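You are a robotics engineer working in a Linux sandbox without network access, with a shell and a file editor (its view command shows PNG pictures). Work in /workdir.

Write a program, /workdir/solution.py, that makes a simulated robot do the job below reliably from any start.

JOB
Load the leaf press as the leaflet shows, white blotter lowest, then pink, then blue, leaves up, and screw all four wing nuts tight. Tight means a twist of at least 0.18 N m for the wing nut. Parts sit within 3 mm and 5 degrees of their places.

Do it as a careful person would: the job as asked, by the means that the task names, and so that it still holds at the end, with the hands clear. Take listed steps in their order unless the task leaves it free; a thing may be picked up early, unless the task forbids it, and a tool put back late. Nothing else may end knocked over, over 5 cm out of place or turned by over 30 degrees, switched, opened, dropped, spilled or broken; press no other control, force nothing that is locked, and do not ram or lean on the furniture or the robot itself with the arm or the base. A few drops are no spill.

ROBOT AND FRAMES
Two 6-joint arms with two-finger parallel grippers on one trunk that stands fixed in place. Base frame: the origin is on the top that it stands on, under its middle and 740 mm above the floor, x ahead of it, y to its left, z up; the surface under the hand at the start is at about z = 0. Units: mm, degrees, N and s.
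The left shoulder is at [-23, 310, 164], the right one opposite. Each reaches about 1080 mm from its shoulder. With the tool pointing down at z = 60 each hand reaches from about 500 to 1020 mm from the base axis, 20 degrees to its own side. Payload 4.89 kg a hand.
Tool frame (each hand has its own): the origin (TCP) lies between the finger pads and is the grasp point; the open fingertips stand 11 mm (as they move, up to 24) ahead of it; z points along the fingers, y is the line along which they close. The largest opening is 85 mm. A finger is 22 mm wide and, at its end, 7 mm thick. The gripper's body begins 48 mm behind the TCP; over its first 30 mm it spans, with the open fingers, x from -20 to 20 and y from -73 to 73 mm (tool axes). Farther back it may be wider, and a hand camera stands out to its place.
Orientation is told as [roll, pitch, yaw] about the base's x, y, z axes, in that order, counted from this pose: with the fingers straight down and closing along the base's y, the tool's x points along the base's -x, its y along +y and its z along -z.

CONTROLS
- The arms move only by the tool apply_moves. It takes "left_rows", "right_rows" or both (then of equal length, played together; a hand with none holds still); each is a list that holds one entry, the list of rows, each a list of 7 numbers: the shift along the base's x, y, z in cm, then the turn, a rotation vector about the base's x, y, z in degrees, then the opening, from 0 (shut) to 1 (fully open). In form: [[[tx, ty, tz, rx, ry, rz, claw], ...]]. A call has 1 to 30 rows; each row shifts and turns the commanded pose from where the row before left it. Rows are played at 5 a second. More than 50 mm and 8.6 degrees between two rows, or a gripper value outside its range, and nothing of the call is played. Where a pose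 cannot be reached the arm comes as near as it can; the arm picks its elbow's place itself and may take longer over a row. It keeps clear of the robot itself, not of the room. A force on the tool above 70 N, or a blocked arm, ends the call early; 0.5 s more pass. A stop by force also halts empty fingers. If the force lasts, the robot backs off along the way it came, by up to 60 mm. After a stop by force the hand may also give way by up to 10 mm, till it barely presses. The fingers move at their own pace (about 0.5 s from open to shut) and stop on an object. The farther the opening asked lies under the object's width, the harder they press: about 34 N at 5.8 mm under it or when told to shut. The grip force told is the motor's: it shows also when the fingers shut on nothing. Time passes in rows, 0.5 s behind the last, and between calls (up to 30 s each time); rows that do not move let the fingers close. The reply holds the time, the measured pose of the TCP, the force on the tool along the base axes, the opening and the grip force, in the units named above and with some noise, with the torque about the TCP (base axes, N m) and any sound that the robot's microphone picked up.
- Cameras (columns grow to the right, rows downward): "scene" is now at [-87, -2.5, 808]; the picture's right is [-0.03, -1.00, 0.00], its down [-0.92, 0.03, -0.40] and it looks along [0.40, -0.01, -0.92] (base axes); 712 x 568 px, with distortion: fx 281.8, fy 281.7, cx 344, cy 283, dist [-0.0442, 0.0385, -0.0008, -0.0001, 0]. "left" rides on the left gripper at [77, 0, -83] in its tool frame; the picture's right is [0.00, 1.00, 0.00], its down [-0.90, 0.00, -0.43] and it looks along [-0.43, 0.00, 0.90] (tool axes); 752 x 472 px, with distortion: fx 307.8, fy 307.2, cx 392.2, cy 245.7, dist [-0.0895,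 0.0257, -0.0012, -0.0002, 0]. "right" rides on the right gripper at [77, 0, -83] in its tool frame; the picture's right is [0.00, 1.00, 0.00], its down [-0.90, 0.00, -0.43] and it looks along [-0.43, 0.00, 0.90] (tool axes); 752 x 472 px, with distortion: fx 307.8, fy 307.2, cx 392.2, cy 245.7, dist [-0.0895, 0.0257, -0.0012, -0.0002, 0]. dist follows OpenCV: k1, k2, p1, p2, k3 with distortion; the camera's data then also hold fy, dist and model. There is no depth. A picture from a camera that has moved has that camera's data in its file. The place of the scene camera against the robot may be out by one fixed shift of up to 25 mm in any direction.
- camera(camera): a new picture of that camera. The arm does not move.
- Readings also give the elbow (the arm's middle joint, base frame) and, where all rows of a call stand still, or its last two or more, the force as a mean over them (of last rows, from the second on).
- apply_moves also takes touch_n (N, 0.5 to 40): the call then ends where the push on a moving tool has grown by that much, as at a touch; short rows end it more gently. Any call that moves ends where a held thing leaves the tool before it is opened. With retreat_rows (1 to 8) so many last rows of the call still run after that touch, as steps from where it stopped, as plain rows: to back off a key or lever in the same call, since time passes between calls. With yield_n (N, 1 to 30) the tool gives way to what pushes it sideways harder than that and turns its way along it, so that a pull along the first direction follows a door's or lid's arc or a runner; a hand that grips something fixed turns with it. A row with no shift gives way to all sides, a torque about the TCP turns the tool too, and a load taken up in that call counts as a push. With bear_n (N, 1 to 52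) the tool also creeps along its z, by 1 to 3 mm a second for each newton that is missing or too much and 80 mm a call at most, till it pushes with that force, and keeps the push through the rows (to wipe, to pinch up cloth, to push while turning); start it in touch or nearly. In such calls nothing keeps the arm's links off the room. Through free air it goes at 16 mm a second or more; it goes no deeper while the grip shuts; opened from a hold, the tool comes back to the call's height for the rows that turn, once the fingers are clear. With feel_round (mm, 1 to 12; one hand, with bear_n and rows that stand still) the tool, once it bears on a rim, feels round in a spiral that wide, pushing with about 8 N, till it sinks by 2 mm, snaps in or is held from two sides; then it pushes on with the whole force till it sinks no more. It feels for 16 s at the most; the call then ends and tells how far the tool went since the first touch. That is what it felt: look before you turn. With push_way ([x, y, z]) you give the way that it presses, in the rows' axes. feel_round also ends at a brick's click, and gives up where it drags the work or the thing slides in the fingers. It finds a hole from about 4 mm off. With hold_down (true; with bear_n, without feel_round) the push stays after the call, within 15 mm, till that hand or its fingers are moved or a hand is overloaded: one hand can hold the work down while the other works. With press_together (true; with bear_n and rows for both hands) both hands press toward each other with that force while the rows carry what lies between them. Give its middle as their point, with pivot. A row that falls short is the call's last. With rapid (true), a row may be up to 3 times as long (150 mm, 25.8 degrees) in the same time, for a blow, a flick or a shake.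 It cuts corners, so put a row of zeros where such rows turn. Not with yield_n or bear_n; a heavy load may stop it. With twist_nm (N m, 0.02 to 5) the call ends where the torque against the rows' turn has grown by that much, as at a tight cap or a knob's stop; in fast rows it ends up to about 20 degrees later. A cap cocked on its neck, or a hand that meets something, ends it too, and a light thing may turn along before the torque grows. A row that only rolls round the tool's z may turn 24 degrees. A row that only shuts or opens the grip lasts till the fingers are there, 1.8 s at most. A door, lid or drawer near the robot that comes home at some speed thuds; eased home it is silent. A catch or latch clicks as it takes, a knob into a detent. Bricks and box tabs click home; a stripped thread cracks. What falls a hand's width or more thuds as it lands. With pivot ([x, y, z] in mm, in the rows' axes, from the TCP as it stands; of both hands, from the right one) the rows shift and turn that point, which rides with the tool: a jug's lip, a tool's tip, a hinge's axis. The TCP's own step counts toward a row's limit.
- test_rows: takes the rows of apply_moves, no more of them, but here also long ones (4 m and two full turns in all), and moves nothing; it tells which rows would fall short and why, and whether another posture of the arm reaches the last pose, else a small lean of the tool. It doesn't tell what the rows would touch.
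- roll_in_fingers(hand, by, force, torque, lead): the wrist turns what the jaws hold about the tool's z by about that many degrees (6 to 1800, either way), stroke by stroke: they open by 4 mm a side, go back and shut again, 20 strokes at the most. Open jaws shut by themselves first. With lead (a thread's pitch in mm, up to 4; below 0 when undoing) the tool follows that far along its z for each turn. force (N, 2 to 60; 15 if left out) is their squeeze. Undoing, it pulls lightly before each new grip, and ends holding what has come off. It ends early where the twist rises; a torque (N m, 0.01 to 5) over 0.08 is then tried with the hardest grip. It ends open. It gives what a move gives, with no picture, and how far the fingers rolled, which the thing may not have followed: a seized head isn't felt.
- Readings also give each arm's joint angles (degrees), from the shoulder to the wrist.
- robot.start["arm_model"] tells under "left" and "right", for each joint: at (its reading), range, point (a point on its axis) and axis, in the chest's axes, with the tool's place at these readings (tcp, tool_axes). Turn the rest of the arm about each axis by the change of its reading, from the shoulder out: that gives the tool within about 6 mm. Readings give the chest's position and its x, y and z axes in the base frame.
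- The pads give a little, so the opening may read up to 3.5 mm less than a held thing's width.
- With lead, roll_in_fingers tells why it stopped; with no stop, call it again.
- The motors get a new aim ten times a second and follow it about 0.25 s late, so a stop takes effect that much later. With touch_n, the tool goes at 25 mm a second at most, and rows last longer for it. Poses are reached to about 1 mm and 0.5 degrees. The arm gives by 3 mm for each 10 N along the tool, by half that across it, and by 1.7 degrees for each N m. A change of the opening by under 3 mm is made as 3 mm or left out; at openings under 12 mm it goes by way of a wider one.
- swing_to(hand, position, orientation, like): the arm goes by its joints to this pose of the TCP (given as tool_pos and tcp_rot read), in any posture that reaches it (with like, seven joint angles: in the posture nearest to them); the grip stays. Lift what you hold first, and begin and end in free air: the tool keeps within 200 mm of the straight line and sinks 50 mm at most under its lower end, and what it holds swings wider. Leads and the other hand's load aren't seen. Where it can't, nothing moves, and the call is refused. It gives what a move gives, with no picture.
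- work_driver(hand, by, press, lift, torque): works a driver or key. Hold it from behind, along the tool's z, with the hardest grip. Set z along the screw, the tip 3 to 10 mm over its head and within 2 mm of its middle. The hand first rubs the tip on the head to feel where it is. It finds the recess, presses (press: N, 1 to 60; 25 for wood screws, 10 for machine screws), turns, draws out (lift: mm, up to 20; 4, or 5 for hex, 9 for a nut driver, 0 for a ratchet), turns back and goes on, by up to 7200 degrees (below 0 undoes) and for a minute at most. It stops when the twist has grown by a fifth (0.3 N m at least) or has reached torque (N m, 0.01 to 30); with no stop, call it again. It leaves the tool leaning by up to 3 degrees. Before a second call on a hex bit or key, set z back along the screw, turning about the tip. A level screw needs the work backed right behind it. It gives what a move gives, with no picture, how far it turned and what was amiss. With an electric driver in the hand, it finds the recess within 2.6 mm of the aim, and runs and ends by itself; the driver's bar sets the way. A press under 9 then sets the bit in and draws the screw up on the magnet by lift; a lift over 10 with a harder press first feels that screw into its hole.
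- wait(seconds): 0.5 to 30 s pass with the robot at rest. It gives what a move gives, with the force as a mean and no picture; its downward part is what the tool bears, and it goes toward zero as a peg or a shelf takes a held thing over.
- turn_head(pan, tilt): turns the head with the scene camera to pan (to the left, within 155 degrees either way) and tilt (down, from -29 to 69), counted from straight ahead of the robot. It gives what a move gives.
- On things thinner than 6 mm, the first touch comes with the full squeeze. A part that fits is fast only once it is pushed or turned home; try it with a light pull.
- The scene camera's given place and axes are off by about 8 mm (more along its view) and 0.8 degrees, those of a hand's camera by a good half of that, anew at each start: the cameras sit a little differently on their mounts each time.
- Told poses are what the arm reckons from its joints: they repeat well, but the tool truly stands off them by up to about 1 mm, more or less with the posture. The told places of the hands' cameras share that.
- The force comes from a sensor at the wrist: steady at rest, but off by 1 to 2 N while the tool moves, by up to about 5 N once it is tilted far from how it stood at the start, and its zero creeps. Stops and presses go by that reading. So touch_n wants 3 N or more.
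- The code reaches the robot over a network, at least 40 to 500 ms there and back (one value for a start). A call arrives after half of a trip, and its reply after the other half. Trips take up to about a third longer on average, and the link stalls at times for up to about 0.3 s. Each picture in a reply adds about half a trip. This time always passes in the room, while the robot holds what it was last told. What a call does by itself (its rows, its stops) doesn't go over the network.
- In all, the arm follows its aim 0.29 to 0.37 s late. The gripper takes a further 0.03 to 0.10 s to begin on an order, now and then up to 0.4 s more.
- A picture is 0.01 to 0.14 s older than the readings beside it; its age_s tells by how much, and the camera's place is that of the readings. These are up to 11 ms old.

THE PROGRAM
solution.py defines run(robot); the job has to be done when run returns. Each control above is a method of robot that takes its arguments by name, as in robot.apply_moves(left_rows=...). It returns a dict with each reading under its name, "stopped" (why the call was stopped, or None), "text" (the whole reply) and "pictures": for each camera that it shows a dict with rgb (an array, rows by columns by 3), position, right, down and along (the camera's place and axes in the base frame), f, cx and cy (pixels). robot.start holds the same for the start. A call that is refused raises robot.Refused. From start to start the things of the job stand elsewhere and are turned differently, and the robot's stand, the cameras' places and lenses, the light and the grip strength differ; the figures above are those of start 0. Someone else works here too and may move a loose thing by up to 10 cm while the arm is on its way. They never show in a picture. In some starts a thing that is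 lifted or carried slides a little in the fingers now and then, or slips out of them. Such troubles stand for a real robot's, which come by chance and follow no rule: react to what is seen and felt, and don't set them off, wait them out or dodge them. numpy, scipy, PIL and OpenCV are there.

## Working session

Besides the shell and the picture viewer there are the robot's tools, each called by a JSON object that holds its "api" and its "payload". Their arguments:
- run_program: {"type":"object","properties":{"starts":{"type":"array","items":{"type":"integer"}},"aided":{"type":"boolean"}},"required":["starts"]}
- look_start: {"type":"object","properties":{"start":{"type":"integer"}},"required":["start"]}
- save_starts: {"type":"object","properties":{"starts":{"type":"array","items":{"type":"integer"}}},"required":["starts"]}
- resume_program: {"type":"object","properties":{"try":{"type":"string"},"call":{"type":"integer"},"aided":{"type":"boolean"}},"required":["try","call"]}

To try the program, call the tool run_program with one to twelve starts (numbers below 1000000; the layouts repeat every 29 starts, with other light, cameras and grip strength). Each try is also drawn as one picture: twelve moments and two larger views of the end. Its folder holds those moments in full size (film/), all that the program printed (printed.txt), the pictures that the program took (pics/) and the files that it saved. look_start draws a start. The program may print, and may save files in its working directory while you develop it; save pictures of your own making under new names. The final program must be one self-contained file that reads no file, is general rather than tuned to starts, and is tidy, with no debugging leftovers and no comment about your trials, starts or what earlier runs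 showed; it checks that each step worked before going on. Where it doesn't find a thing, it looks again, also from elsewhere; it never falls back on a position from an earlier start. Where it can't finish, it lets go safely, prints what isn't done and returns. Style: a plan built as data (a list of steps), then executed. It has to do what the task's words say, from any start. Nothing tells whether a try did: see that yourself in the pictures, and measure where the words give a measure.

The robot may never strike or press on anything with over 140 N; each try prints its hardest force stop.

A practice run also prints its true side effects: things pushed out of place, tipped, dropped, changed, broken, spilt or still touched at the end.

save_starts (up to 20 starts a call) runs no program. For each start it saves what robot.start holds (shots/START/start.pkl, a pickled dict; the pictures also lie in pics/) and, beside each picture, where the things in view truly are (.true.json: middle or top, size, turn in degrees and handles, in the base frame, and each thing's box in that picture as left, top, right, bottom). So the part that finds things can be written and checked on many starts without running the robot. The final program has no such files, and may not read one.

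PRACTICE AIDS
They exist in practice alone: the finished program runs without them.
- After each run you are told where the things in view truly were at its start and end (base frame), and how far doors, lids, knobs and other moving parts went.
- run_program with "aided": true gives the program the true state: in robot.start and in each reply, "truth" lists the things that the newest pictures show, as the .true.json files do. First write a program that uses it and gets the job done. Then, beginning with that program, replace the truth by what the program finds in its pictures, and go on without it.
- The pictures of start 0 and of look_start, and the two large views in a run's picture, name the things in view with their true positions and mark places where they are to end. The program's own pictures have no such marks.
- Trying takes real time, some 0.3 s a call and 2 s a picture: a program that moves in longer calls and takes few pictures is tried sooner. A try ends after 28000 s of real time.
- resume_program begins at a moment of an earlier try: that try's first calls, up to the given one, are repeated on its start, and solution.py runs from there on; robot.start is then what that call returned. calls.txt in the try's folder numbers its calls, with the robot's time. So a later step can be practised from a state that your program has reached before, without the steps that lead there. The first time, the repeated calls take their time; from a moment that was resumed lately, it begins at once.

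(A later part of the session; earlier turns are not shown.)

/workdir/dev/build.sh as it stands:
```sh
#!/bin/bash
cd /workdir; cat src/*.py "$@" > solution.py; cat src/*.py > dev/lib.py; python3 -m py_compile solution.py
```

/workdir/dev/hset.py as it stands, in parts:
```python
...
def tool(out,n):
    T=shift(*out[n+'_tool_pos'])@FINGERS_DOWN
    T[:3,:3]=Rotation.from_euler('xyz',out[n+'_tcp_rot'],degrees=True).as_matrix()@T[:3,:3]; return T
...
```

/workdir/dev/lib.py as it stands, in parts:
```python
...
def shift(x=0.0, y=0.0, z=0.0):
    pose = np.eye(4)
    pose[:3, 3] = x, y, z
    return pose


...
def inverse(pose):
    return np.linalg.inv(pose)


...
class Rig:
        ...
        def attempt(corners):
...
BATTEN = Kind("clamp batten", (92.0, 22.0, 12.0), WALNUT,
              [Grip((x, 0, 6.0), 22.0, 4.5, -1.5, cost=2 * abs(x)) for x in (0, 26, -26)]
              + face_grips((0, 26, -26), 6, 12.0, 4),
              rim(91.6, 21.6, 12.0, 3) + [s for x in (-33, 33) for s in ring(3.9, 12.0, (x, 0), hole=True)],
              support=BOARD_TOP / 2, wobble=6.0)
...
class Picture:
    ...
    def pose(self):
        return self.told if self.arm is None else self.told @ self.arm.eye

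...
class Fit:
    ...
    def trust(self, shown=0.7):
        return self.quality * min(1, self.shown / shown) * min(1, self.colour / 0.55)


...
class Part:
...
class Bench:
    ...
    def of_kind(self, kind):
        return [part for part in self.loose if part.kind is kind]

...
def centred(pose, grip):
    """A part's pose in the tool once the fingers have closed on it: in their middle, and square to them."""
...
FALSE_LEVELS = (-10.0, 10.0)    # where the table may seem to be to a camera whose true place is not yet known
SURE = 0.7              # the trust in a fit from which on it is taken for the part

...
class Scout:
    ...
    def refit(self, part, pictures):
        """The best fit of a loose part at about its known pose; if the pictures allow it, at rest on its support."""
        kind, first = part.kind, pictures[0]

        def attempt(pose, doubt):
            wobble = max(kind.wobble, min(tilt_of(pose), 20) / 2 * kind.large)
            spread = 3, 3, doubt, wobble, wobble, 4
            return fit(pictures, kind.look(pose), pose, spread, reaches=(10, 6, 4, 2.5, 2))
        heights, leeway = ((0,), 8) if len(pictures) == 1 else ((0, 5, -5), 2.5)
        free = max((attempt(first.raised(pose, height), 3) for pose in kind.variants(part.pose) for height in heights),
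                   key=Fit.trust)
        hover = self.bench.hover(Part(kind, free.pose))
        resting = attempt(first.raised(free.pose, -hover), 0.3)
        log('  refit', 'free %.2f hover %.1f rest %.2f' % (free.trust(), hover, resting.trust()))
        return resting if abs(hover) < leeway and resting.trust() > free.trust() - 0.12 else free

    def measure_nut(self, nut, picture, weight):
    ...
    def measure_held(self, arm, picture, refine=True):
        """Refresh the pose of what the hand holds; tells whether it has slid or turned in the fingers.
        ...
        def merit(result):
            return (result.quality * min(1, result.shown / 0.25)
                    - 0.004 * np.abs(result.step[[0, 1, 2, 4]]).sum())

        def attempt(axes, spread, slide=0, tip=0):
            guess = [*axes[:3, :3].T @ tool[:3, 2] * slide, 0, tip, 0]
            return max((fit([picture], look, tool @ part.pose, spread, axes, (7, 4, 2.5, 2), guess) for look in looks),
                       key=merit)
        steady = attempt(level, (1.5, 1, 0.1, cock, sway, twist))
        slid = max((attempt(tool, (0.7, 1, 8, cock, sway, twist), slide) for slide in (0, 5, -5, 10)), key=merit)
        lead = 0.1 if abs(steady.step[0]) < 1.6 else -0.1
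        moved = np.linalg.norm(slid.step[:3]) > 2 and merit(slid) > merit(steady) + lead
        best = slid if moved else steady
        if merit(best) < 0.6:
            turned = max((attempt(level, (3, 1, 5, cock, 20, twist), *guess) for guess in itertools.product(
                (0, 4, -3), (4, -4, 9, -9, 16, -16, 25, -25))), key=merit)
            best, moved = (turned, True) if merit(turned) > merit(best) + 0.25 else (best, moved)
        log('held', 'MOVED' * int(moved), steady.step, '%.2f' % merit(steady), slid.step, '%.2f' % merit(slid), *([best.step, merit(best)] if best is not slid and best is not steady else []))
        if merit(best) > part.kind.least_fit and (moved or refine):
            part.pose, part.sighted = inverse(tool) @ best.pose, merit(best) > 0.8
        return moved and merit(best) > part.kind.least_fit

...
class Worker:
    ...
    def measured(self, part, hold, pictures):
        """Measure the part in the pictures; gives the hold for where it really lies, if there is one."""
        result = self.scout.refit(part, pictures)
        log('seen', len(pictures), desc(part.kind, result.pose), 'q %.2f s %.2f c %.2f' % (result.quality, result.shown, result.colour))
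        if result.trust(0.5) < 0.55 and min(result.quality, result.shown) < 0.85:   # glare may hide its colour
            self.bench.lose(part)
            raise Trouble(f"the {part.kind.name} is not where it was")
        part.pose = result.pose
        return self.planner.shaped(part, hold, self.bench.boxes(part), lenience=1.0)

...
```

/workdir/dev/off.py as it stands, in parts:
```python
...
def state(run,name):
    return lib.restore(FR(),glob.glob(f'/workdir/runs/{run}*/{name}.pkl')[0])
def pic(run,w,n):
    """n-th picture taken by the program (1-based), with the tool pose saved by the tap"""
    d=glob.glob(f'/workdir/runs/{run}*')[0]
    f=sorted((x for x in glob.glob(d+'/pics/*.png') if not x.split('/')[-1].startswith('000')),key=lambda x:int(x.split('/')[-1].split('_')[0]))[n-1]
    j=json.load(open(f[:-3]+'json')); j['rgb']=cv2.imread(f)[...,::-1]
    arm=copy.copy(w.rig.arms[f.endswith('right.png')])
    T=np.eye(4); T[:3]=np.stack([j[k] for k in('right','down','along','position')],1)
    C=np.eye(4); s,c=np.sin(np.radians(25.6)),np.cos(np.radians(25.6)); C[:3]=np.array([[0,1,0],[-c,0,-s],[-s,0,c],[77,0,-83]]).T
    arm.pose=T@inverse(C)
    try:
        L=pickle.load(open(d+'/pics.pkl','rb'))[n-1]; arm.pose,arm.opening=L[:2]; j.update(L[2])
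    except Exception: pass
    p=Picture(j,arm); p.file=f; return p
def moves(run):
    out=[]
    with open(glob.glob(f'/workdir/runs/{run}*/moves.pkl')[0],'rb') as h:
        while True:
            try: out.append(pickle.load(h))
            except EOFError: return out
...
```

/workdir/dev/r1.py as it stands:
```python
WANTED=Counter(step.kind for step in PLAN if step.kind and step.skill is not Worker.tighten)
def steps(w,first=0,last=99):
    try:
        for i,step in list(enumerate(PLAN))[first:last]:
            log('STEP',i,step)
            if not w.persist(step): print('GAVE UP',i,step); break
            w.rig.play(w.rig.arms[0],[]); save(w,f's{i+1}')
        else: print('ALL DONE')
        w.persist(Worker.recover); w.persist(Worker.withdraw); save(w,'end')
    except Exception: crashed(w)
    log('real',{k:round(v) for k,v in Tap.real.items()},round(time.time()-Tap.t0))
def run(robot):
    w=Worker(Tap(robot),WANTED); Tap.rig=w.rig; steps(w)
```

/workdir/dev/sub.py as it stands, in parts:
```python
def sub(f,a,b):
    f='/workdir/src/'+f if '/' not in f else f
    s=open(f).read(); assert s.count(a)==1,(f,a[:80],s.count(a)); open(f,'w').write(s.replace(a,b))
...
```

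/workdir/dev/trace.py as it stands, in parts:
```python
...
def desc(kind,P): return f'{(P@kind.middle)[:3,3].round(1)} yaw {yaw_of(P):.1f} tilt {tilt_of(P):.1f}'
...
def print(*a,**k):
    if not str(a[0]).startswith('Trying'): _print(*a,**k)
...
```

```bash
cd /workdir; cp -r src /tmp/src_071; cat dev/sub.py; cat > /tmp/e.py <<'E'
from sub import *
sub('60_looking','''                   key=Fit.trust)
        hover = self.bench.hover(Part(kind, free.pose))
''','''                   key=Fit.trust)
        if kind.large and free.trust() < 0.8:
            along = max((attempt(free.pose @ shift(x), 3) for x in LENGTHWISE), key=Fit.trust)
            free = along if along.trust() > free.trust() + 0.12 else free
        hover = self.bench.hover(Part(kind, free.pose))
''')
sub('60_looking','''SURE = 0.7 ''','''LENGTHWISE = (8, -8, 16, -16, 24, -24, 32, -32)     # a long part's sides fit wherever it lies along them
SURE = 0.7 ''')
sub('60_looking','''        def attempt(axes, spread, slide=0, tip=0):
            guess = [*axes[:3, :3].T @ tool[:3, 2] * slide, 0, tip, 0]
''','''        def attempt(axes, spread, slide=0, tip=0, along=0):
            guess = [*axes[:3, :3].T @ (tool[:3, 2] * slide + (tool @ part.pose)[:3, 0] * along), 0, tip, 0]
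''')
sub('60_looking','''        if merit(best) < 0.6:
            turned = max((attempt(level, (3, 1, 5, cock, 20, twist), *guess) for guess in itertools.product(
                (0, 4, -3), (4, -4, 9, -9, 16, -16, 25, -25))), key=merit)
            best, moved = (turned, True) if merit(turned) > merit(best) + 0.25 else (best, moved)
''','''        if merit(best) < 0.65:
            trials = [attempt(level, (3, 1, 5, cock, 20, twist), slide, tip)
                      for slide in (0, 4, -3) for tip in (4, -4, 9, -9, 16, -16, 25, -25)]
            trials += [attempt(level, (12, 1, 1, cock, sway, twist), along=x) for x in LENGTHWISE[:4] * part.kind.large]
            far = max(trials, key=merit)
            best, moved = (far, True) if merit(far) > merit(best) + 0.22 else (best, moved)
''')
sub('70_skills','''        if result.trust(0.5) < 0.55 and min(result.quality, result.shown) < 0.85:   # glare may hide its colour''',
'''        if result.trust(0.5) < 0.55 and (result.quality < 0.85 or result.shown < 0.7):  # the light may hide its colour''')
E
dev/py /tmp/e.py; dev/build.sh dev/trace.py dev/r1.py; cat > /tmp/v.py <<'E'
from off import *
w=state('071_start35','s13')
P=[pic('071_start35',w,n) for n in (98,99)]
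part=w.bench.of_kind(BATTEN)[0]
old=part.pose.copy()
lib.log=print
t=time.time()
r=w.scout.refit(part,P[:1]); print(desc(BATTEN,r.pose),r.trust(),time.time()-t)
part.pose=r.pose
r=w.scout.refit(part,P); print(desc(BATTEN,r.pose),r.trust())
true=r.pose
# in hand with the wrong estimate
M=[m for m in moves('071_start35') if 449<=m[0]<=454]
for m in M: print(m[0],m[2][0][:3,3])
grip=M[-2][2][0]
arm=w.rig.arms[0]
for n in (100,101,102,106,113):
  for dx in (0,7,-7,14):
    p=pic('071_start35',w,n); arm.pose=p.tool
    g=grip.copy(); g[:3,3]=(true@shift(7.2)@BATTEN.middle)[:3,3]*(1,1,0)+(0,0,grip[2,3])
    arm.held=Part(BATTEN,centred(inverse(grip)@true@shift(dx),BATTEN.grips[0]),22,grip)
    before=arm.held.pose.copy(); t=time.time()
    mv=w.scout.measure_held(arm,p); print('   ',n,dx,mv,(arm.held.pose@BATTEN.middle)[:3,3],round(time.time()-t,2))
E
dev/py /tmp/v.py
```

```text
def sub(f,a,b):
    f='/workdir/src/'+f if '/' not in f else f
    s=open(f).read(); assert s.count(a)==1,(f,a[:80],s.count(a)); open(f,'w').write(s.replace(a,b))
def cut(f,a,b,new):
    """replace from the start of a up to (not including) b"""
    f='/workdir/src/'+f if '/' not in f else f
    s=open(f).read(); assert s.count(a)==1,(f,a,s.count(a)); i=s.index(a); j=s.index(b,i+1) if b else len(s); open(f,'w').write(s[:i]+new+s[j:])
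  refit free 0.71 hover 0.6 rest 0.71
[ 146.1 -172.8    7. ] yaw 75.0 tilt 2.3 0.7129629629629629 0.06139826774597168
  refit free 0.62 hover -0.3 rest 0.59
[ 145.8 -172.7    6.4] yaw 75.1 tilt 1.7 0.5925925925925926
449 [ 145.2 -172.4   54.3]
450 [ 145.4 -172.7   54.5]
451 [ 145.3 -172.5   54.4]
452 [ 145.5 -172.4   54.3]
453 [ 145.4 -172.5   26.4]
454 [ 145.4 -172.5   26.3]
held  [ 0.3  0.3 -0.   0.   0.8 -0.1] 0.58 [-0.2  0.3  0.  -0.   0.8  0.1] 0.59
    100 0 False [-0.3  0.3 20. ] 0.59
held  [-0.   0.3 -0.   0.   0.9 -0.1] 0.49 [-0.3  0.3  0.5 -0.   0.7  0.2] 0.51
    100 7 False [-7.   0.3 19.9] 0.5
held  [-0.4  0.3 -0.   0.1  1.7 -0.1] 0.86 [ 0.2  0.3  0.3 -0.1  1.4  0.1] 0.87
    100 -7 False [ 7.4  0.3 20.1] 0.08
held  [-0.   0.3 -0.  -0.   0.4 -0.1] 0.50 [-0.1  0.3  0.6  0.   0.4  0.1] 0.49
    100 14 False [-14.    0.3  19.8] 0.45
held MOVED [ 0.7  0.5 -0.  -0.   0.9 -0.3] 0.54 [ 1.3  0.2  6.7 -0.  -0.3  0.3] 0.68
    101 0 True [ 1.2  0.2 26.7] 0.08
held  [ 0.4  0.5  0.  -0.   0.4 -0.2] 0.55 [-0.2  0.5 -0.8  0.  -0.1  0.2] 0.55
    101 7 False [-7.4  0.5 19.9] 0.47
held  [-0.5  0.5  0.   0.   0.6 -0.1] 0.80 [ 0.7  0.5 -0.5 -0.   1.   0.1] 0.82
    101 -7 False [ 7.5  0.5 20.1] 0.08
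held  [-0.1  0.5 -0.   0.   0.4 -0.1] 0.62 [ 0.   0.5  0.1 -0.   0.4  0.1] 0.62
    101 14 False [-13.9   0.5  19.8] 0.08
held  [ 0.4  0.2 -0.  -0.   0.4 -0. ] 0.61 [ 0.8  0.1  5.4 -0.   2.8  0.7] 0.59
    102 0 False [-0.5  0.2 20. ] 0.08
held  [ 0.7  0.2 -0.   0.  -0.4 -0.1] 0.56 [-0.6  0.2  0.  -0.  -0.4  0.1] 0.59
    102 7 False [-7.8  0.2 19.9] 0.47
held  [-0.2  0.2 -0.   0.1  1.6 -0. ] 0.82 [-0.   0.2  0.4 -0.1  1.4  0.1] 0.83
    102 -7 False [ 7.1  0.2 20.1] 0.09
held  [ 0.4  0.2 -0.  -0.   0.1 -0.1] 0.52 [ 1.2  0.2  2.4  0.  -0.3  0.3] 0.54
    102 14 False [-14.4   0.2  19.8] 0.46
held MOVED [ 0.3  0.7  0.  -0.   0.4 -0. ] 0.44 [ 0.5  0.3  7.8 -0.  -0.1  0.3] 0.59
    106 0 True [ 0.5  0.3 27.8] 0.48
held  [ 0.2  0.8  0.  -0.  -1.1 -0.1] 0.55 [-0.1  0.8 -0.2  0.  -1.   0. ] 0.53
    106 7 False [-7.2  0.8 19.9] 0.47
held  [-0.2  0.7 -0.   0.1  1.7 -0.1] 0.82 [ 0.2  0.7  0.1 -0.1  1.7  0.1] 0.84
    106 -7 False [ 7.2  0.7 20.1] 0.08
held  [ 0.5  0.7 -0.  -0.  -0.1 -0.1] 0.52 [-0.2  0.7  1.   0.   1.4  0.2] 0.51
    106 14 False [-14.5   0.7  19.8] 0.46
held  [ 0.4  0.6 -0.  -0.  -0.1 -0.3] 0.62 [0.3 0.  7.1 0.  1.1 0.5] 0.69
    113 0 False [-0.4  0.6 20. ] 0.1
held  [ 0.5  0.4  0.  -0.  -0.5 -0.1] 0.54 [ 0.1  0.5 -0.9  0.   0.   0.1] 0.61
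    113 7 False [-7.5  0.4 19.9] 0.38
held  [-0.1  0.4 -0.   0.   1.8 -0.1] 0.80 [ 0.2  0.2  1.2 -0.1 -0.1 -0.3] 0.89
    113 -7 False [ 7.1  0.4 20.1] 0.06
held  [-0.2  0.5  0.  -0.   0.5 -0.1] 0.57 [0.  0.4 0.4 0.  0.1 0. ] 0.55
    113 14 False [-13.8   0.5  19.8] 0.31Traceback (most recent call last):
  File "/tmp/e.py", line 2, in <module>
    sub('60_looking','''                   key=Fit.trust)
    ~~~^^^^^^^^^^^^^^^^^^^^^^^^^^^^^^^^^^^^^^^^^^^^^^^^^^
            hover = self.bench.hover(Part(kind, free.pose))
            ^^^^^^^^^^^^^^^^^^^^^^^^^^^^^^^^^^^^^^^^^^^^^^^
    ...<4 lines>...
            hover = self.bench.hover(Part(kind, free.pose))
            ^^^^^^^^^^^^^^^^^^^^^^^^^^^^^^^^^^^^^^^^^^^^^^^
    ''')
    ^^^^
  File "/workdir/dev/sub.py", line 3, in sub
    s=open(f).read(); assert s.count(a)==1,(f,a[:80],s.count(a)); open(f,'w').write(s.replace(a,b))
      ~~~~^^^
FileNotFoundError: [Errno 2] No such file or directory: '/workdir/src/60_looking'
```

```bash
cd /workdir; cat > /tmp/e.py <<'E'
from sub import *
sub('60_looking.py','''                   key=Fit.trust)
        hover = self.bench.hover(Part(kind, free.pose))
''','''                   key=Fit.trust)
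        if kind.large and free.trust() < 0.8:
            along = max((attempt(free.pose @ shift(x), 3) for x in LENGTHWISE), key=Fit.trust)
            free = along if along.trust() > free.trust() + 0.12 else free
        hover = self.bench.hover(Part(kind, free.pose))
''')
sub('60_looking.py','''SURE = 0.7 ''','''LENGTHWISE = (8, -8, 16, -16, 24, -24, 32, -32)     # a long part's sides fit wherever it lies along them
SURE = 0.7 ''')
sub('60_looking.py','''        def attempt(axes, spread, slide=0, tip=0):
            guess = [*axes[:3, :3].T @ tool[:3, 2] * slide, 0, tip, 0]
''','''        def attempt(axes, spread, slide=0, tip=0, along=0):
            guess = [*axes[:3, :3].T @ (tool[:3, 2] * slide + (tool @ part.pose)[:3, 0] * along), 0, tip, 0]
''')
sub('60_looking.py','''        if merit(best) < 0.6:
''','''        if part.kind.large and merit(best) < 0.72:
            along = max((attempt(level, (12, 1, 0.1, cock, sway, twist), along=x) for x in LENGTHWISE[:4]), key=merit)
            best, moved = (along, True) if merit(along) > max(merit(best) + 0.12, 0.72) else (best, moved)
        if merit(best) < 0.6:
''')
sub('70_skills.py','''        if result.trust(0.5) < 0.55 and min(result.quality, result.shown) < 0.85:   # glare may hide its colour''',
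'''        if result.trust(0.5) < 0.55 and (result.quality < 0.85 or result.shown < 0.7):  # the light may hide its colour''')
E
dev/py /tmp/e.py; dev/build.sh dev/trace.py dev/r1.py; dev/py /tmp/v.py
```

```text
  refit free 0.97 hover -2.3 rest 0.94
[ 144.7 -179.8    7.9] yaw 75.4 tilt 3.4 0.9351851851851852 0.23325848579406738
  refit free 0.92 hover -0.6 rest 0.91
[ 144.  -179.7    6.2] yaw 75.2 tilt 1.5 0.9074074074074074
449 [ 145.2 -172.4   54.3]
450 [ 145.4 -172.7   54.5]
451 [ 145.3 -172.5   54.4]
452 [ 145.5 -172.4   54.3]
453 [ 145.4 -172.5   26.4]
454 [ 145.4 -172.5   26.3]
held  [-0.1  0.3 -0.   0.1  0.7 -0.1] 0.87 [ 0.1  0.3  0.1 -0.1  0.6  0.1] 0.87
    100 0 False [ 7.3  0.3 20.3] 0.08
held MOVED [ 0.5  0.3  0.   0.   0.3 -0.1] 0.56 [-0.3  0.3 -0.2 -0.   0.3  0.1] 0.56 [-7.1  0.3  0.   0.1  0.6 -0.1] 0.8397767930915488
    100 7 True [ 7.3  0.3 20.3] 0.15
held MOVED [-0.9  0.4  0.   0.  -0.7 -0.1] 0.59 [ 1.2  0.4  0.6 -0.   0.9  0.1] 0.64 [ 6.8  0.3 -0.   0.1  0.8 -0.1] 0.8403990738837339
    100 -7 True [ 7.3  0.3 20.2] 0.15
held MOVED [ 0.5  0.3 -0.  -0.   0.1 -0.1] 0.55 [-1.   0.3 -0.6 -0.   0.3  0. ] 0.56 [-14.7   0.4   0.    0.1  -0.2  -0.1] 0.8026857024641986
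    100 14 True [ 7.8  0.4 20.4] 0.15
held  [-0.3  0.5  0.   0.  -0.4 -0.1] 0.80 [-0.2  0.5 -0.3 -0.1  0.7  0.1] 0.83
    101 0 False [ 7.4  0.5 20.2] 0.08
held MOVED [ 1.   0.5  0.   0.   0.1 -0.3] 0.56 [ 1.2  0.2  6.2 -0.  -1.   0.3] 0.65 [-7.3  0.5  0.   0.  -0.4 -0.1] 0.7580909440866395
    101 7 True [ 7.4  0.5 20.3] 0.14
held MOVED [-0.9  0.5  0.  -0.   0.3 -0.1] 0.55 [-1.1  0.8 -3.5 -0.1 -2.8 -0.3] 0.63 [ 7.3  0.5  0.   0.1  0.5 -0.1] 0.8275126368799007
    101 -7 True [ 6.8  0.5 20.2] 0.16
held  [ 0.8  0.5  0.  -0.  -0.6 -0.2] 0.53 [ 0.8  0.3  2.4  0.  -0.3 -0.2] 0.56
    101 14 False [-7.7  0.5 20.3] 0.58
held  [ 0.1  0.2 -0.   0.1  0.6 -0. ] 0.82 [-0.1  0.2  0.1 -0.1  0.6  0. ] 0.82
    102 0 False [ 7.1  0.2 20.3] 0.08
held MOVED [ 0.6  0.2  0.  -0.  -0.2 -0.1] 0.57 [ 1.8  0.1  4.7 -0.   1.1  0.6] 0.66 [-7.3  0.2  0.   0.1  0.2 -0. ] 0.7483645696732186
    102 7 True [ 7.4  0.2 20.2] 0.19
held MOVED [-1.4  0.3  0.   0.  -0.8 -0. ] 0.58 [ 0.5  0.2 -0.  -0.   0.3  0. ] 0.66 [ 7.1  0.2 -0.   0.1  0.6 -0. ] 0.7820932055003795
    102 -7 True [ 7.   0.2 20.3] 0.2
held  [ 0.7  0.2 -0.   0.  -0.  -0.1] 0.55 [-0.8  0.2 -0.5  0.  -1.   0. ] 0.57
    102 14 False [-7.5  0.2 20.3] 0.7
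held  [ 0.   0.7  0.   0.1  0.7 -0.1] 0.83 [ 0.8  0.7 -0.6 -0.1  0.4  0. ] 0.84
    106 0 False [ 7.1  0.7 20.2] 0.11
held MOVED [ 0.1  0.7  0.  -0.   0.8 -0. ] 0.56 [ 0.   0.7 -0.2  0.   0.9  0. ] 0.56 [-7.6  0.7  0.   0.1 -0.1 -0.1] 0.8169156527995854
    106 7 True [ 7.8  0.7 20.2] 0.2
held MOVED [-1.2  0.7  0.  -0.   0.1 -0.1] 0.54 [1.3 0.7 1.9 0.  1.9 0.3] 0.55 [ 7.   0.7  0.   0.1  0.7 -0.1] 0.8014469129064472
    106 -7 True [ 7.1  0.7 20.2] 0.2
held  [ 0.2  0.7 -0.   0.  -1.  -0.1] 0.51 [0.9 0.6 3.5 0.  1.2 0.6] 0.50
    106 14 False [-7.1  0.7 20.3] 0.7
held  [ 0.1  0.4  0.   0.   0.8 -0.1] 0.81 [ 0.2  0.2  0.7 -0.1 -0.7 -0.2] 0.88
    113 0 False [ 7.   0.4 20.2] 0.11
held MOVED [ 0.   0.5  0.  -0.   0.8 -0.2] 0.63 [0.3 0.  6.6 0.  0.4 0.5] 0.69 [-7.5  0.3  0.   0.1 -0.1  0.1] 0.7729571347512804
    113 7 True [ 7.6  0.3 20.3] 0.2
held MOVED [-1.6  0.5  0.  -0.   0.5 -0. ] 0.59 [ 0.8  0.4  3.2  0.  -1.   0.2] 0.63 [ 7.1  0.4  0.   0.   0.8 -0.1] 0.7805409577021896
    113 -7 True [ 7.   0.4 20.2] 0.2
held  [ 0.5  0.4  0.  -0.  -0.4 -0. ] 0.57 [ 0.   0.5 -1.5  0.  -0.4  0.1] 0.56
    113 14 False [-7.4  0.4 20.3] 0.7
```

{"api": "run_program", "payload": {"starts": [52,53]}}

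```text
start 52: the program ran to its end; ended at 2515 s after 1497 calls; force stops 0; side effects: none; picture: runs/072_start52/film.png
truly, at the start (base frame, mm): leaf press base middle [338.0, -114.0, 34.0], turned -151.0 degrees; end stop middle [281.0, 141.0, 29.0], turned -98.0 degrees; end stop middle [235.0, 123.0, 29.0], turned -98.0 degrees; ivy blotter middle [398.0, 123.0, 16.0], turned -8.0 degrees; drying card middle [425.0, -458.0, 16.0], turned 0.0 degrees; fern blotter middle [421.0, 298.0, 16.0], turned -8.0 degrees; drying card middle [425.0, -282.0, 16.0], turned 0.0 degrees; willow blotter middle [410.0, 210.0, 16.0], turned -8.0 degrees; drying card middle [425.0, -370.0, 16.0], turned 0.0 degrees; pressing plate middle [275.0, 271.0, 19.0], turned -98.0 degrees; clamp batten middle [250.0, -390.0, 12.0], turned 12.0 degrees; clamp batten middle [83.0, -294.0, 6.0], turned -109.0 degrees; wide washer middle [216.0, 342.0, 15.0], turned -98.0 degrees; wide washer middle [209.0, 293.0, 15.0], turned -98.0 degrees; wide washer middle [202.0, 243.0, 15.0], turned -98.0 degrees; wide washer middle [196.0, 194.0, 15.0], turned -98.0 degrees
truly, at the end (base frame, mm): leaf press base middle [352.0, -110.0, 34.0], turned -152.0 degrees; end stop middle [276.0, -151.0, 25.0], turned -72.0 degrees; ivy blotter middle [351.0, -110.0, 15.0], turned -152.0 degrees; drying card middle [351.0, -110.0, 33.0], turned 29.0 degrees; fern blotter middle [351.0, -110.0, 22.0], turned -152.0 degrees; drying card middle [352.0, -111.0, 19.0], turned 28.0 degrees; willow blotter middle [351.0, -110.0, 29.0], turned -152.0 degrees; drying card middle [352.0, -110.0, 26.0], turned 28.0 degrees; pressing plate middle [352.0, -110.0, 39.0], turned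 -151.0 degrees; clamp batten middle [395.0, -86.0, 49.0], turned -61.0 degrees; clamp batten middle [308.0, -133.0, 49.0], turned -61.0 degrees; wide washer middle [293.0, -105.0, 56.0], turned -40.0 degrees; wide washer middle [411.0, -115.0, 56.0], turned 112.0 degrees; wide washer middle [323.0, -163.0, 56.0], turned -103.0 degrees; wing nut middle [380.0, -57.0, 66.0], turned -179.0 degrees; wing nut middle [323.0, -163.0, 66.0], turned 2.0 degrees
ALL DONE

start 53: the program ran to its end; ended at 2610 s after 1497 calls; force stops 0; side effects: none; picture: runs/072_start53/film.png
truly, at the start (base frame, mm): leaf press base middle [340.0, 225.0, 34.0], turned -175.0 degrees; end stop middle [279.0, 464.0, 29.0], turned -99.0 degrees; end stop middle [232.0, 447.0, 29.0], turned -99.0 degrees; ivy blotter middle [395.0, 445.0, 16.0], turned -9.0 degrees; drying card middle [435.0, -122.0, 16.0], turned 1.0 degrees; fern blotter middle [422.0, 619.0, 16.0], turned -9.0 degrees; drying card middle [432.0, 54.0, 16.0], turned 1.0 degrees; willow blotter middle [409.0, 532.0, 16.0], turned -9.0 degrees; drying card middle [434.0, -34.0, 16.0], turned 1.0 degrees; pressing plate middle [274.0, 595.0, 19.0], turned -99.0 degrees; clamp batten middle [120.0, -114.0, 6.0], turned 22.0 degrees; clamp batten middle [119.0, 33.0, 6.0], turned 87.0 degrees; wide washer middle [216.0, 667.0, 15.0], turned -99.0 degrees; wide washer middle [209.0, 618.0, 15.0], turned -99.0 degrees; wide washer middle [202.0, 568.0, 15.0], turned -99.0 degrees; wide washer middle [194.0, 519.0, 15.0], turned -99.0 degrees
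truly, at the end (base frame, mm): leaf press base middle [340.0, 216.0, 34.0], turned -176.0 degrees; end stop middle [426.0, 222.0, 25.0], turned -32.0 degrees; end stop middle [254.0, 210.0, 25.0], turned -31.0 degrees; drying card middle [340.0, 216.0, 33.0], turned 4.0 degrees; fern blotter middle [340.0, 216.0, 22.0], turned -176.0 degrees; drying card middle [341.0, 216.0, 19.0], turned 4.0 degrees; drying card middle [341.0, 216.0, 26.0], turned 4.0 degrees; pressing plate middle [341.0, 216.0, 39.0], turned -176.0 degrees; clamp batten middle [291.0, 212.0, 49.0], turned 94.0 degrees; clamp batten middle [389.0, 219.0, 49.0], turned 94.0 degrees; wide washer middle [288.0, 245.0, 56.0], turned 177.0 degrees; wide washer middle [392.0, 187.0, 56.0], turned 25.0 degrees; wide washer middle [293.0, 179.0, 56.0], turned 25.0 degrees; wide washer middle [387.0, 252.0, 56.0], turned -114.0 degrees; wing nut middle [288.0, 245.0, 66.0], turned -29.0 degrees; wing nut middle [293.0, 180.0, 66.0], turned -39.0 degrees
ALL DONE
```

```bash
cd /workdir; for r in 072_start52 072_start53; do echo == $r; cat runs/$r/printed.txt | cut -c1-200; grep -E "TROUBLE|MOVED|DRAG|SHOVE|vetoed|reconsider|adopted" runs/$r/log.txt | cut -c1-180; done
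```

```text
== 072_start52
ALL DONE
414 p91 held MOVED [0.4 0.4 0. -0. 0.8 0.] 0.67 [-1.9 0.4 0.7 -0. 1.8 0.1] 0.83
727 p135 TROUBLE the wing nut is not where it was
737 p138 SHOVE [187.2 -181.4 0.7] yaw 120.5 tilt 93.1 left [-0. -47.5 0.] 0.0
763 p143 TROUBLE the wing nut is not where it was
773 p146 SHOVE [188.2 -215.7 0.] yaw 56.7 tilt 89.0 left [-18.8 -45.3 0.] 8.537736562175269e-07
799 p151 reconsider
803 p152 TROUBLE the wing nut is not where it was
972 p170 reconsider
1141 p185 TROUBLE there is no clear way for the left hand
1171 p189 reconsider
1189 p191 TROUBLE the fingers did not close on the wing nut
== 072_start53
ALL DONE
442 p95 TROUBLE the washer slipped out of the left hand
466 p100 TROUBLE the fingers did not close on the washer
613 p131 reconsider
769 p146 reconsider
927 p161 reconsider
941 p163 TROUBLE the fingers did not close on the wing nut
951 p166 SHOVE [303.6 -90.5 5.7] yaw -86.7 tilt 90.0 left [17.7 -42.6 0.] 0.0
1128 p184 reconsider
1168 p189 TROUBLE the fingers did not close on the wing nut
1194 p194 TROUBLE the fingers did not close on the wing nut
```

View /workdir/runs/072_start52/film.png

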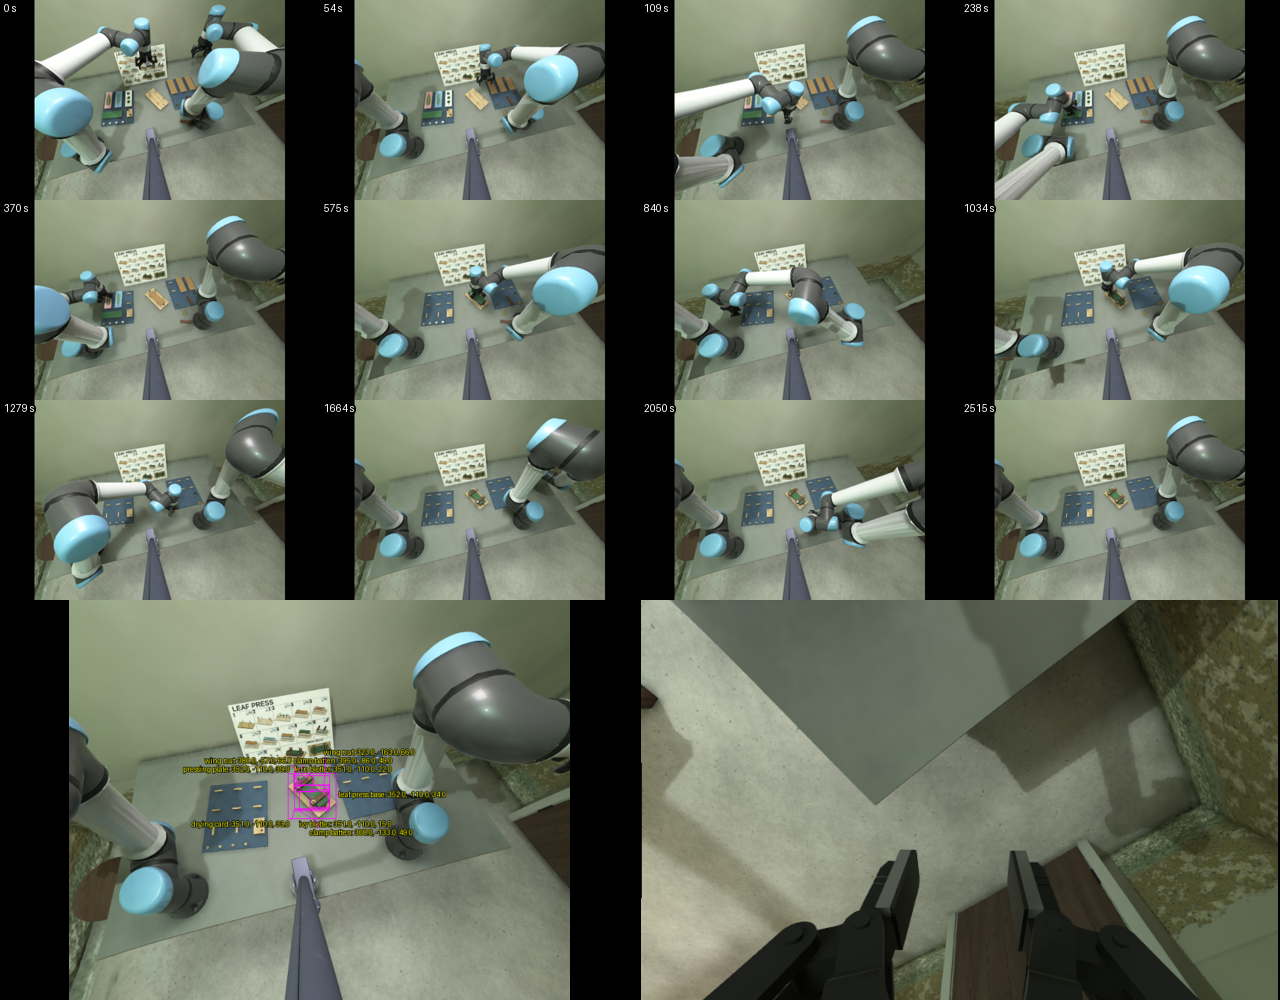

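```bash
cd /workdir; cat > dev/last.py <<'E'
"""contact sheet of the last close-ups of runs: dev/py dev/last.py RUN RUN ..."""
import sys,glob,cv2,numpy as np
rows=[]
for run in sys.argv[1:]:
    d=glob.glob(f'/workdir/runs/{run}')[0]
    F=sorted((x for x in glob.glob(d+'/pics/*.png')),key=lambda x:int(x.split('/')[-1].split('_')[0]))[-4:]
    ims=[]
    for f in F:
        im=cv2.resize(cv2.imread(f),(480,301),interpolation=cv2.INTER_AREA); im=np.uint8(255*(im/255)**.8)
        cv2.putText(im,run+' '+f.split('/')[-1],(4,16),0,.5,(0,0,255),1); ims.append(im)
    rows.append(np.hstack(ims))
cv2.imwrite('/workdir/view/last.png',np.vstack(rows))
E
dev/py dev/last.py 072_start52 072_start53; awk '$1>=700 && $1<=830' runs/072_start52/log.txt | grep -v "refit\|stroke" | cut -c1-170; for r in 072_start52 072_start53; do grep stroke runs/$r/log.txt | tail -8 | cut -c1-120; done
```

```text
702 p131 seen 1 [155.9 -309.5 6.5] yaw -36.2 tilt 91.6 q 0.94 s 1.00 c 1.00
705 p132 seen 2 [156. -309.4 6.6] yaw -31.5 tilt 91.1 q 0.80 s 1.00 c 1.00
708 p132 gripped 32.0 19.8 [1.3 1.4 0.] [-0.3 -0.4 -0.3] False
712 p133 held [1.3 0.2 -0. -0.1 0.1 0.9] 0.87 [-0.9 0.2 -0.3 0.1 0.2 -0.9] 0.87
718 p133 move [187. -183. 6.5] yaw 0.0 tilt 90.0 left 32 False 1 0
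724 p134 seen 1 [187.7 -181.2 7.8] yaw -147.0 tilt 110.0 q 0.90 s 1.00 c 0.20
727 p135 seen 2 [187.9 -181.5 4.] yaw 49.4 tilt 87.4 q 0.67 s 1.00 c 0.25
727 p135 TROUBLE the wing nut is not where it was
734 p137 candidate wing nut 1.0 [187.2 -181.4 0.7] yaw 120.5 tilt 93.1
737 p138 press [340.3 -115.1 6.3] yaw 27.5 tilt 0.0 q 0.97 s 0.62 c 0.97
737 p138 SHOVE [187.2 -181.4 0.7] yaw 120.5 tilt 93.1 left [-0. -47.5 0.] 0.0
752 p140 candidate wing nut 0.98 [188.2 -215.8 6.6] yaw -90.7 tilt 90.1
755 p141 press [340.4 -115.2 6.3] yaw 27.5 tilt 0.0 q 0.93 s 0.63 c 0.99
755 p141 move [188.2 -215.8 6.6] yaw -90.7 tilt 90.1 left 32 False 1 0
760 p142 seen 1 [188. -215.9 6.2] yaw -103.5 tilt 92.3 q 0.97 s 1.00 c 0.21
763 p143 seen 2 [188.4 -215.7 6.9] yaw -89.7 tilt 90.1 q 0.75 s 1.00 c 0.27
763 p143 TROUBLE the wing nut is not where it was
770 p145 candidate wing nut 0.96 [188.2 -215.7 0.] yaw 56.7 tilt 89.0
773 p146 press [340.4 -115. 6.5] yaw 27.4 tilt 0.0 q 0.94 s 0.62 c 0.97
773 p146 SHOVE [188.2 -215.7 0.] yaw 56.7 tilt 89.0 left [-18.8 -45.3 0.] 8.537736562175269e-07
788 p148 candidate wing nut 1.0 [174.6 -247.5 6.3] yaw -122.7 tilt 92.1
791 p149 press [340.5 -115.1 6.6] yaw 27.5 tilt 0.0 q 0.89 s 0.63 c 0.99
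791 p149 move [174.6 -247.5 6.3] yaw -122.7 tilt 92.1 left 32 False 1 0
796 p150 seen 1 [174.9 -247.3 7.8] yaw -154.7 tilt 114.6 q 0.95 s 1.00 c 0.22
799 p151 seen 2 [174.9 -247.5 6.9] yaw -94.9 tilt 90.9 q 0.90 s 1.00 c 0.25
799 p151 reconsider
799 p151 move [174.9 -247.5 6.9] yaw -94.9 tilt 90.9 left 40 True 1 0
803 p152 seen 1 [175.8 -247. 7.1] yaw 107.7 tilt 92.6 q 0.75 s 1.00 c 0.32
803 p152 TROUBLE the wing nut is not where it was
809 p154 candidate wing nut 0.86 [174.9 -247.4 7.3] yaw -95.7 tilt 90.9
812 p155 press [340.6 -115.2 6.4] yaw 27.5 tilt 0.0 q 0.93 s 0.63 c 0.98
812 p155 move [174.9 -247.4 7.3] yaw -95.7 tilt 90.9 left -40 True 1 0
817 p156 seen 1 [175.1 -247.7 6.5] yaw -96.2 tilt 91.1 q 0.91 s 1.00 c 1.00
820 p157 seen 2 [175.1 -247.7 6.5] yaw -93.8 tilt 90.4 q 0.87 s 1.00 c 0.99
823 p157 gripped 31.5 19.2 [0.9 1.6 2.8] [-0.2 -0.4 -0.5] True
827 p158 held [0.4 -0.3 -0. 0.1 0.6 1.8] 0.97 [-0.1 -0.4 -0.5 0. 0.2 -2.2] 0.98
1410 p213 stroke 5/84 tip 67.6 3.2 [2.4 0.2 2.2] -0.05 True 
1423 p214 stroke 56/84 tip 67.5 3.2 [1. 0.3 2.3] -0.39 True 
1432 p215 stroke 4/84 tip 67.5 3.2 [-0.3 0.4 3.2] -0.35 True 
1445 p216 stroke 24/84 tip 67.1 2.8 [1.2 1. 2.7] -0.13 True 
1459 p217 stroke 32/84 tip 66.8 3.2 [1.3 1.5 1.9] -0.38 True 
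1467 p218 stroke 4/84 tip 67.4 3.2 [1.2 0.2 2.2] -0.3 True 
1481 p219 stroke 6/84 tip 67.3 3.2 [0. 0.6 1.9] -0.01 True 
1492 p220 stroke 14/84 tip 67.1 3.2 [0.8 0.3 1.8] -0.38 True 
1414 p216 stroke 3/84 tip 66.9 3.2 [0.3 -0.2 1.2] -0.12 True 
1426 p217 stroke 75/84 tip 67.0 3.6 [1.8 0. 2.2] 0.31 True 
1435 p218 stroke 8/84 tip 67.0 3.2 [-0.4 -0.2 0.8] 0.03 True 
1447 p219 stroke 30/84 tip 66.6 3.2 [0.8 0.6 1.9] -0.09 True 
1458 p220 stroke 33/84 tip 67.0 3.2 [-0.1 0.4 2.7] 0.23 True 
1468 p221 stroke 2/84 tip 67.0 2.9 [0.1 0.5 2.4] -0.02 True 
1480 p222 stroke 5/84 tip 66.8 3.2 [-0.1 0.2 1.7] 0.14 True 
1492 p223 stroke 16/84 tip 66.6 3.2 [0.9 -0.1 1.8] -0.26 True 
```

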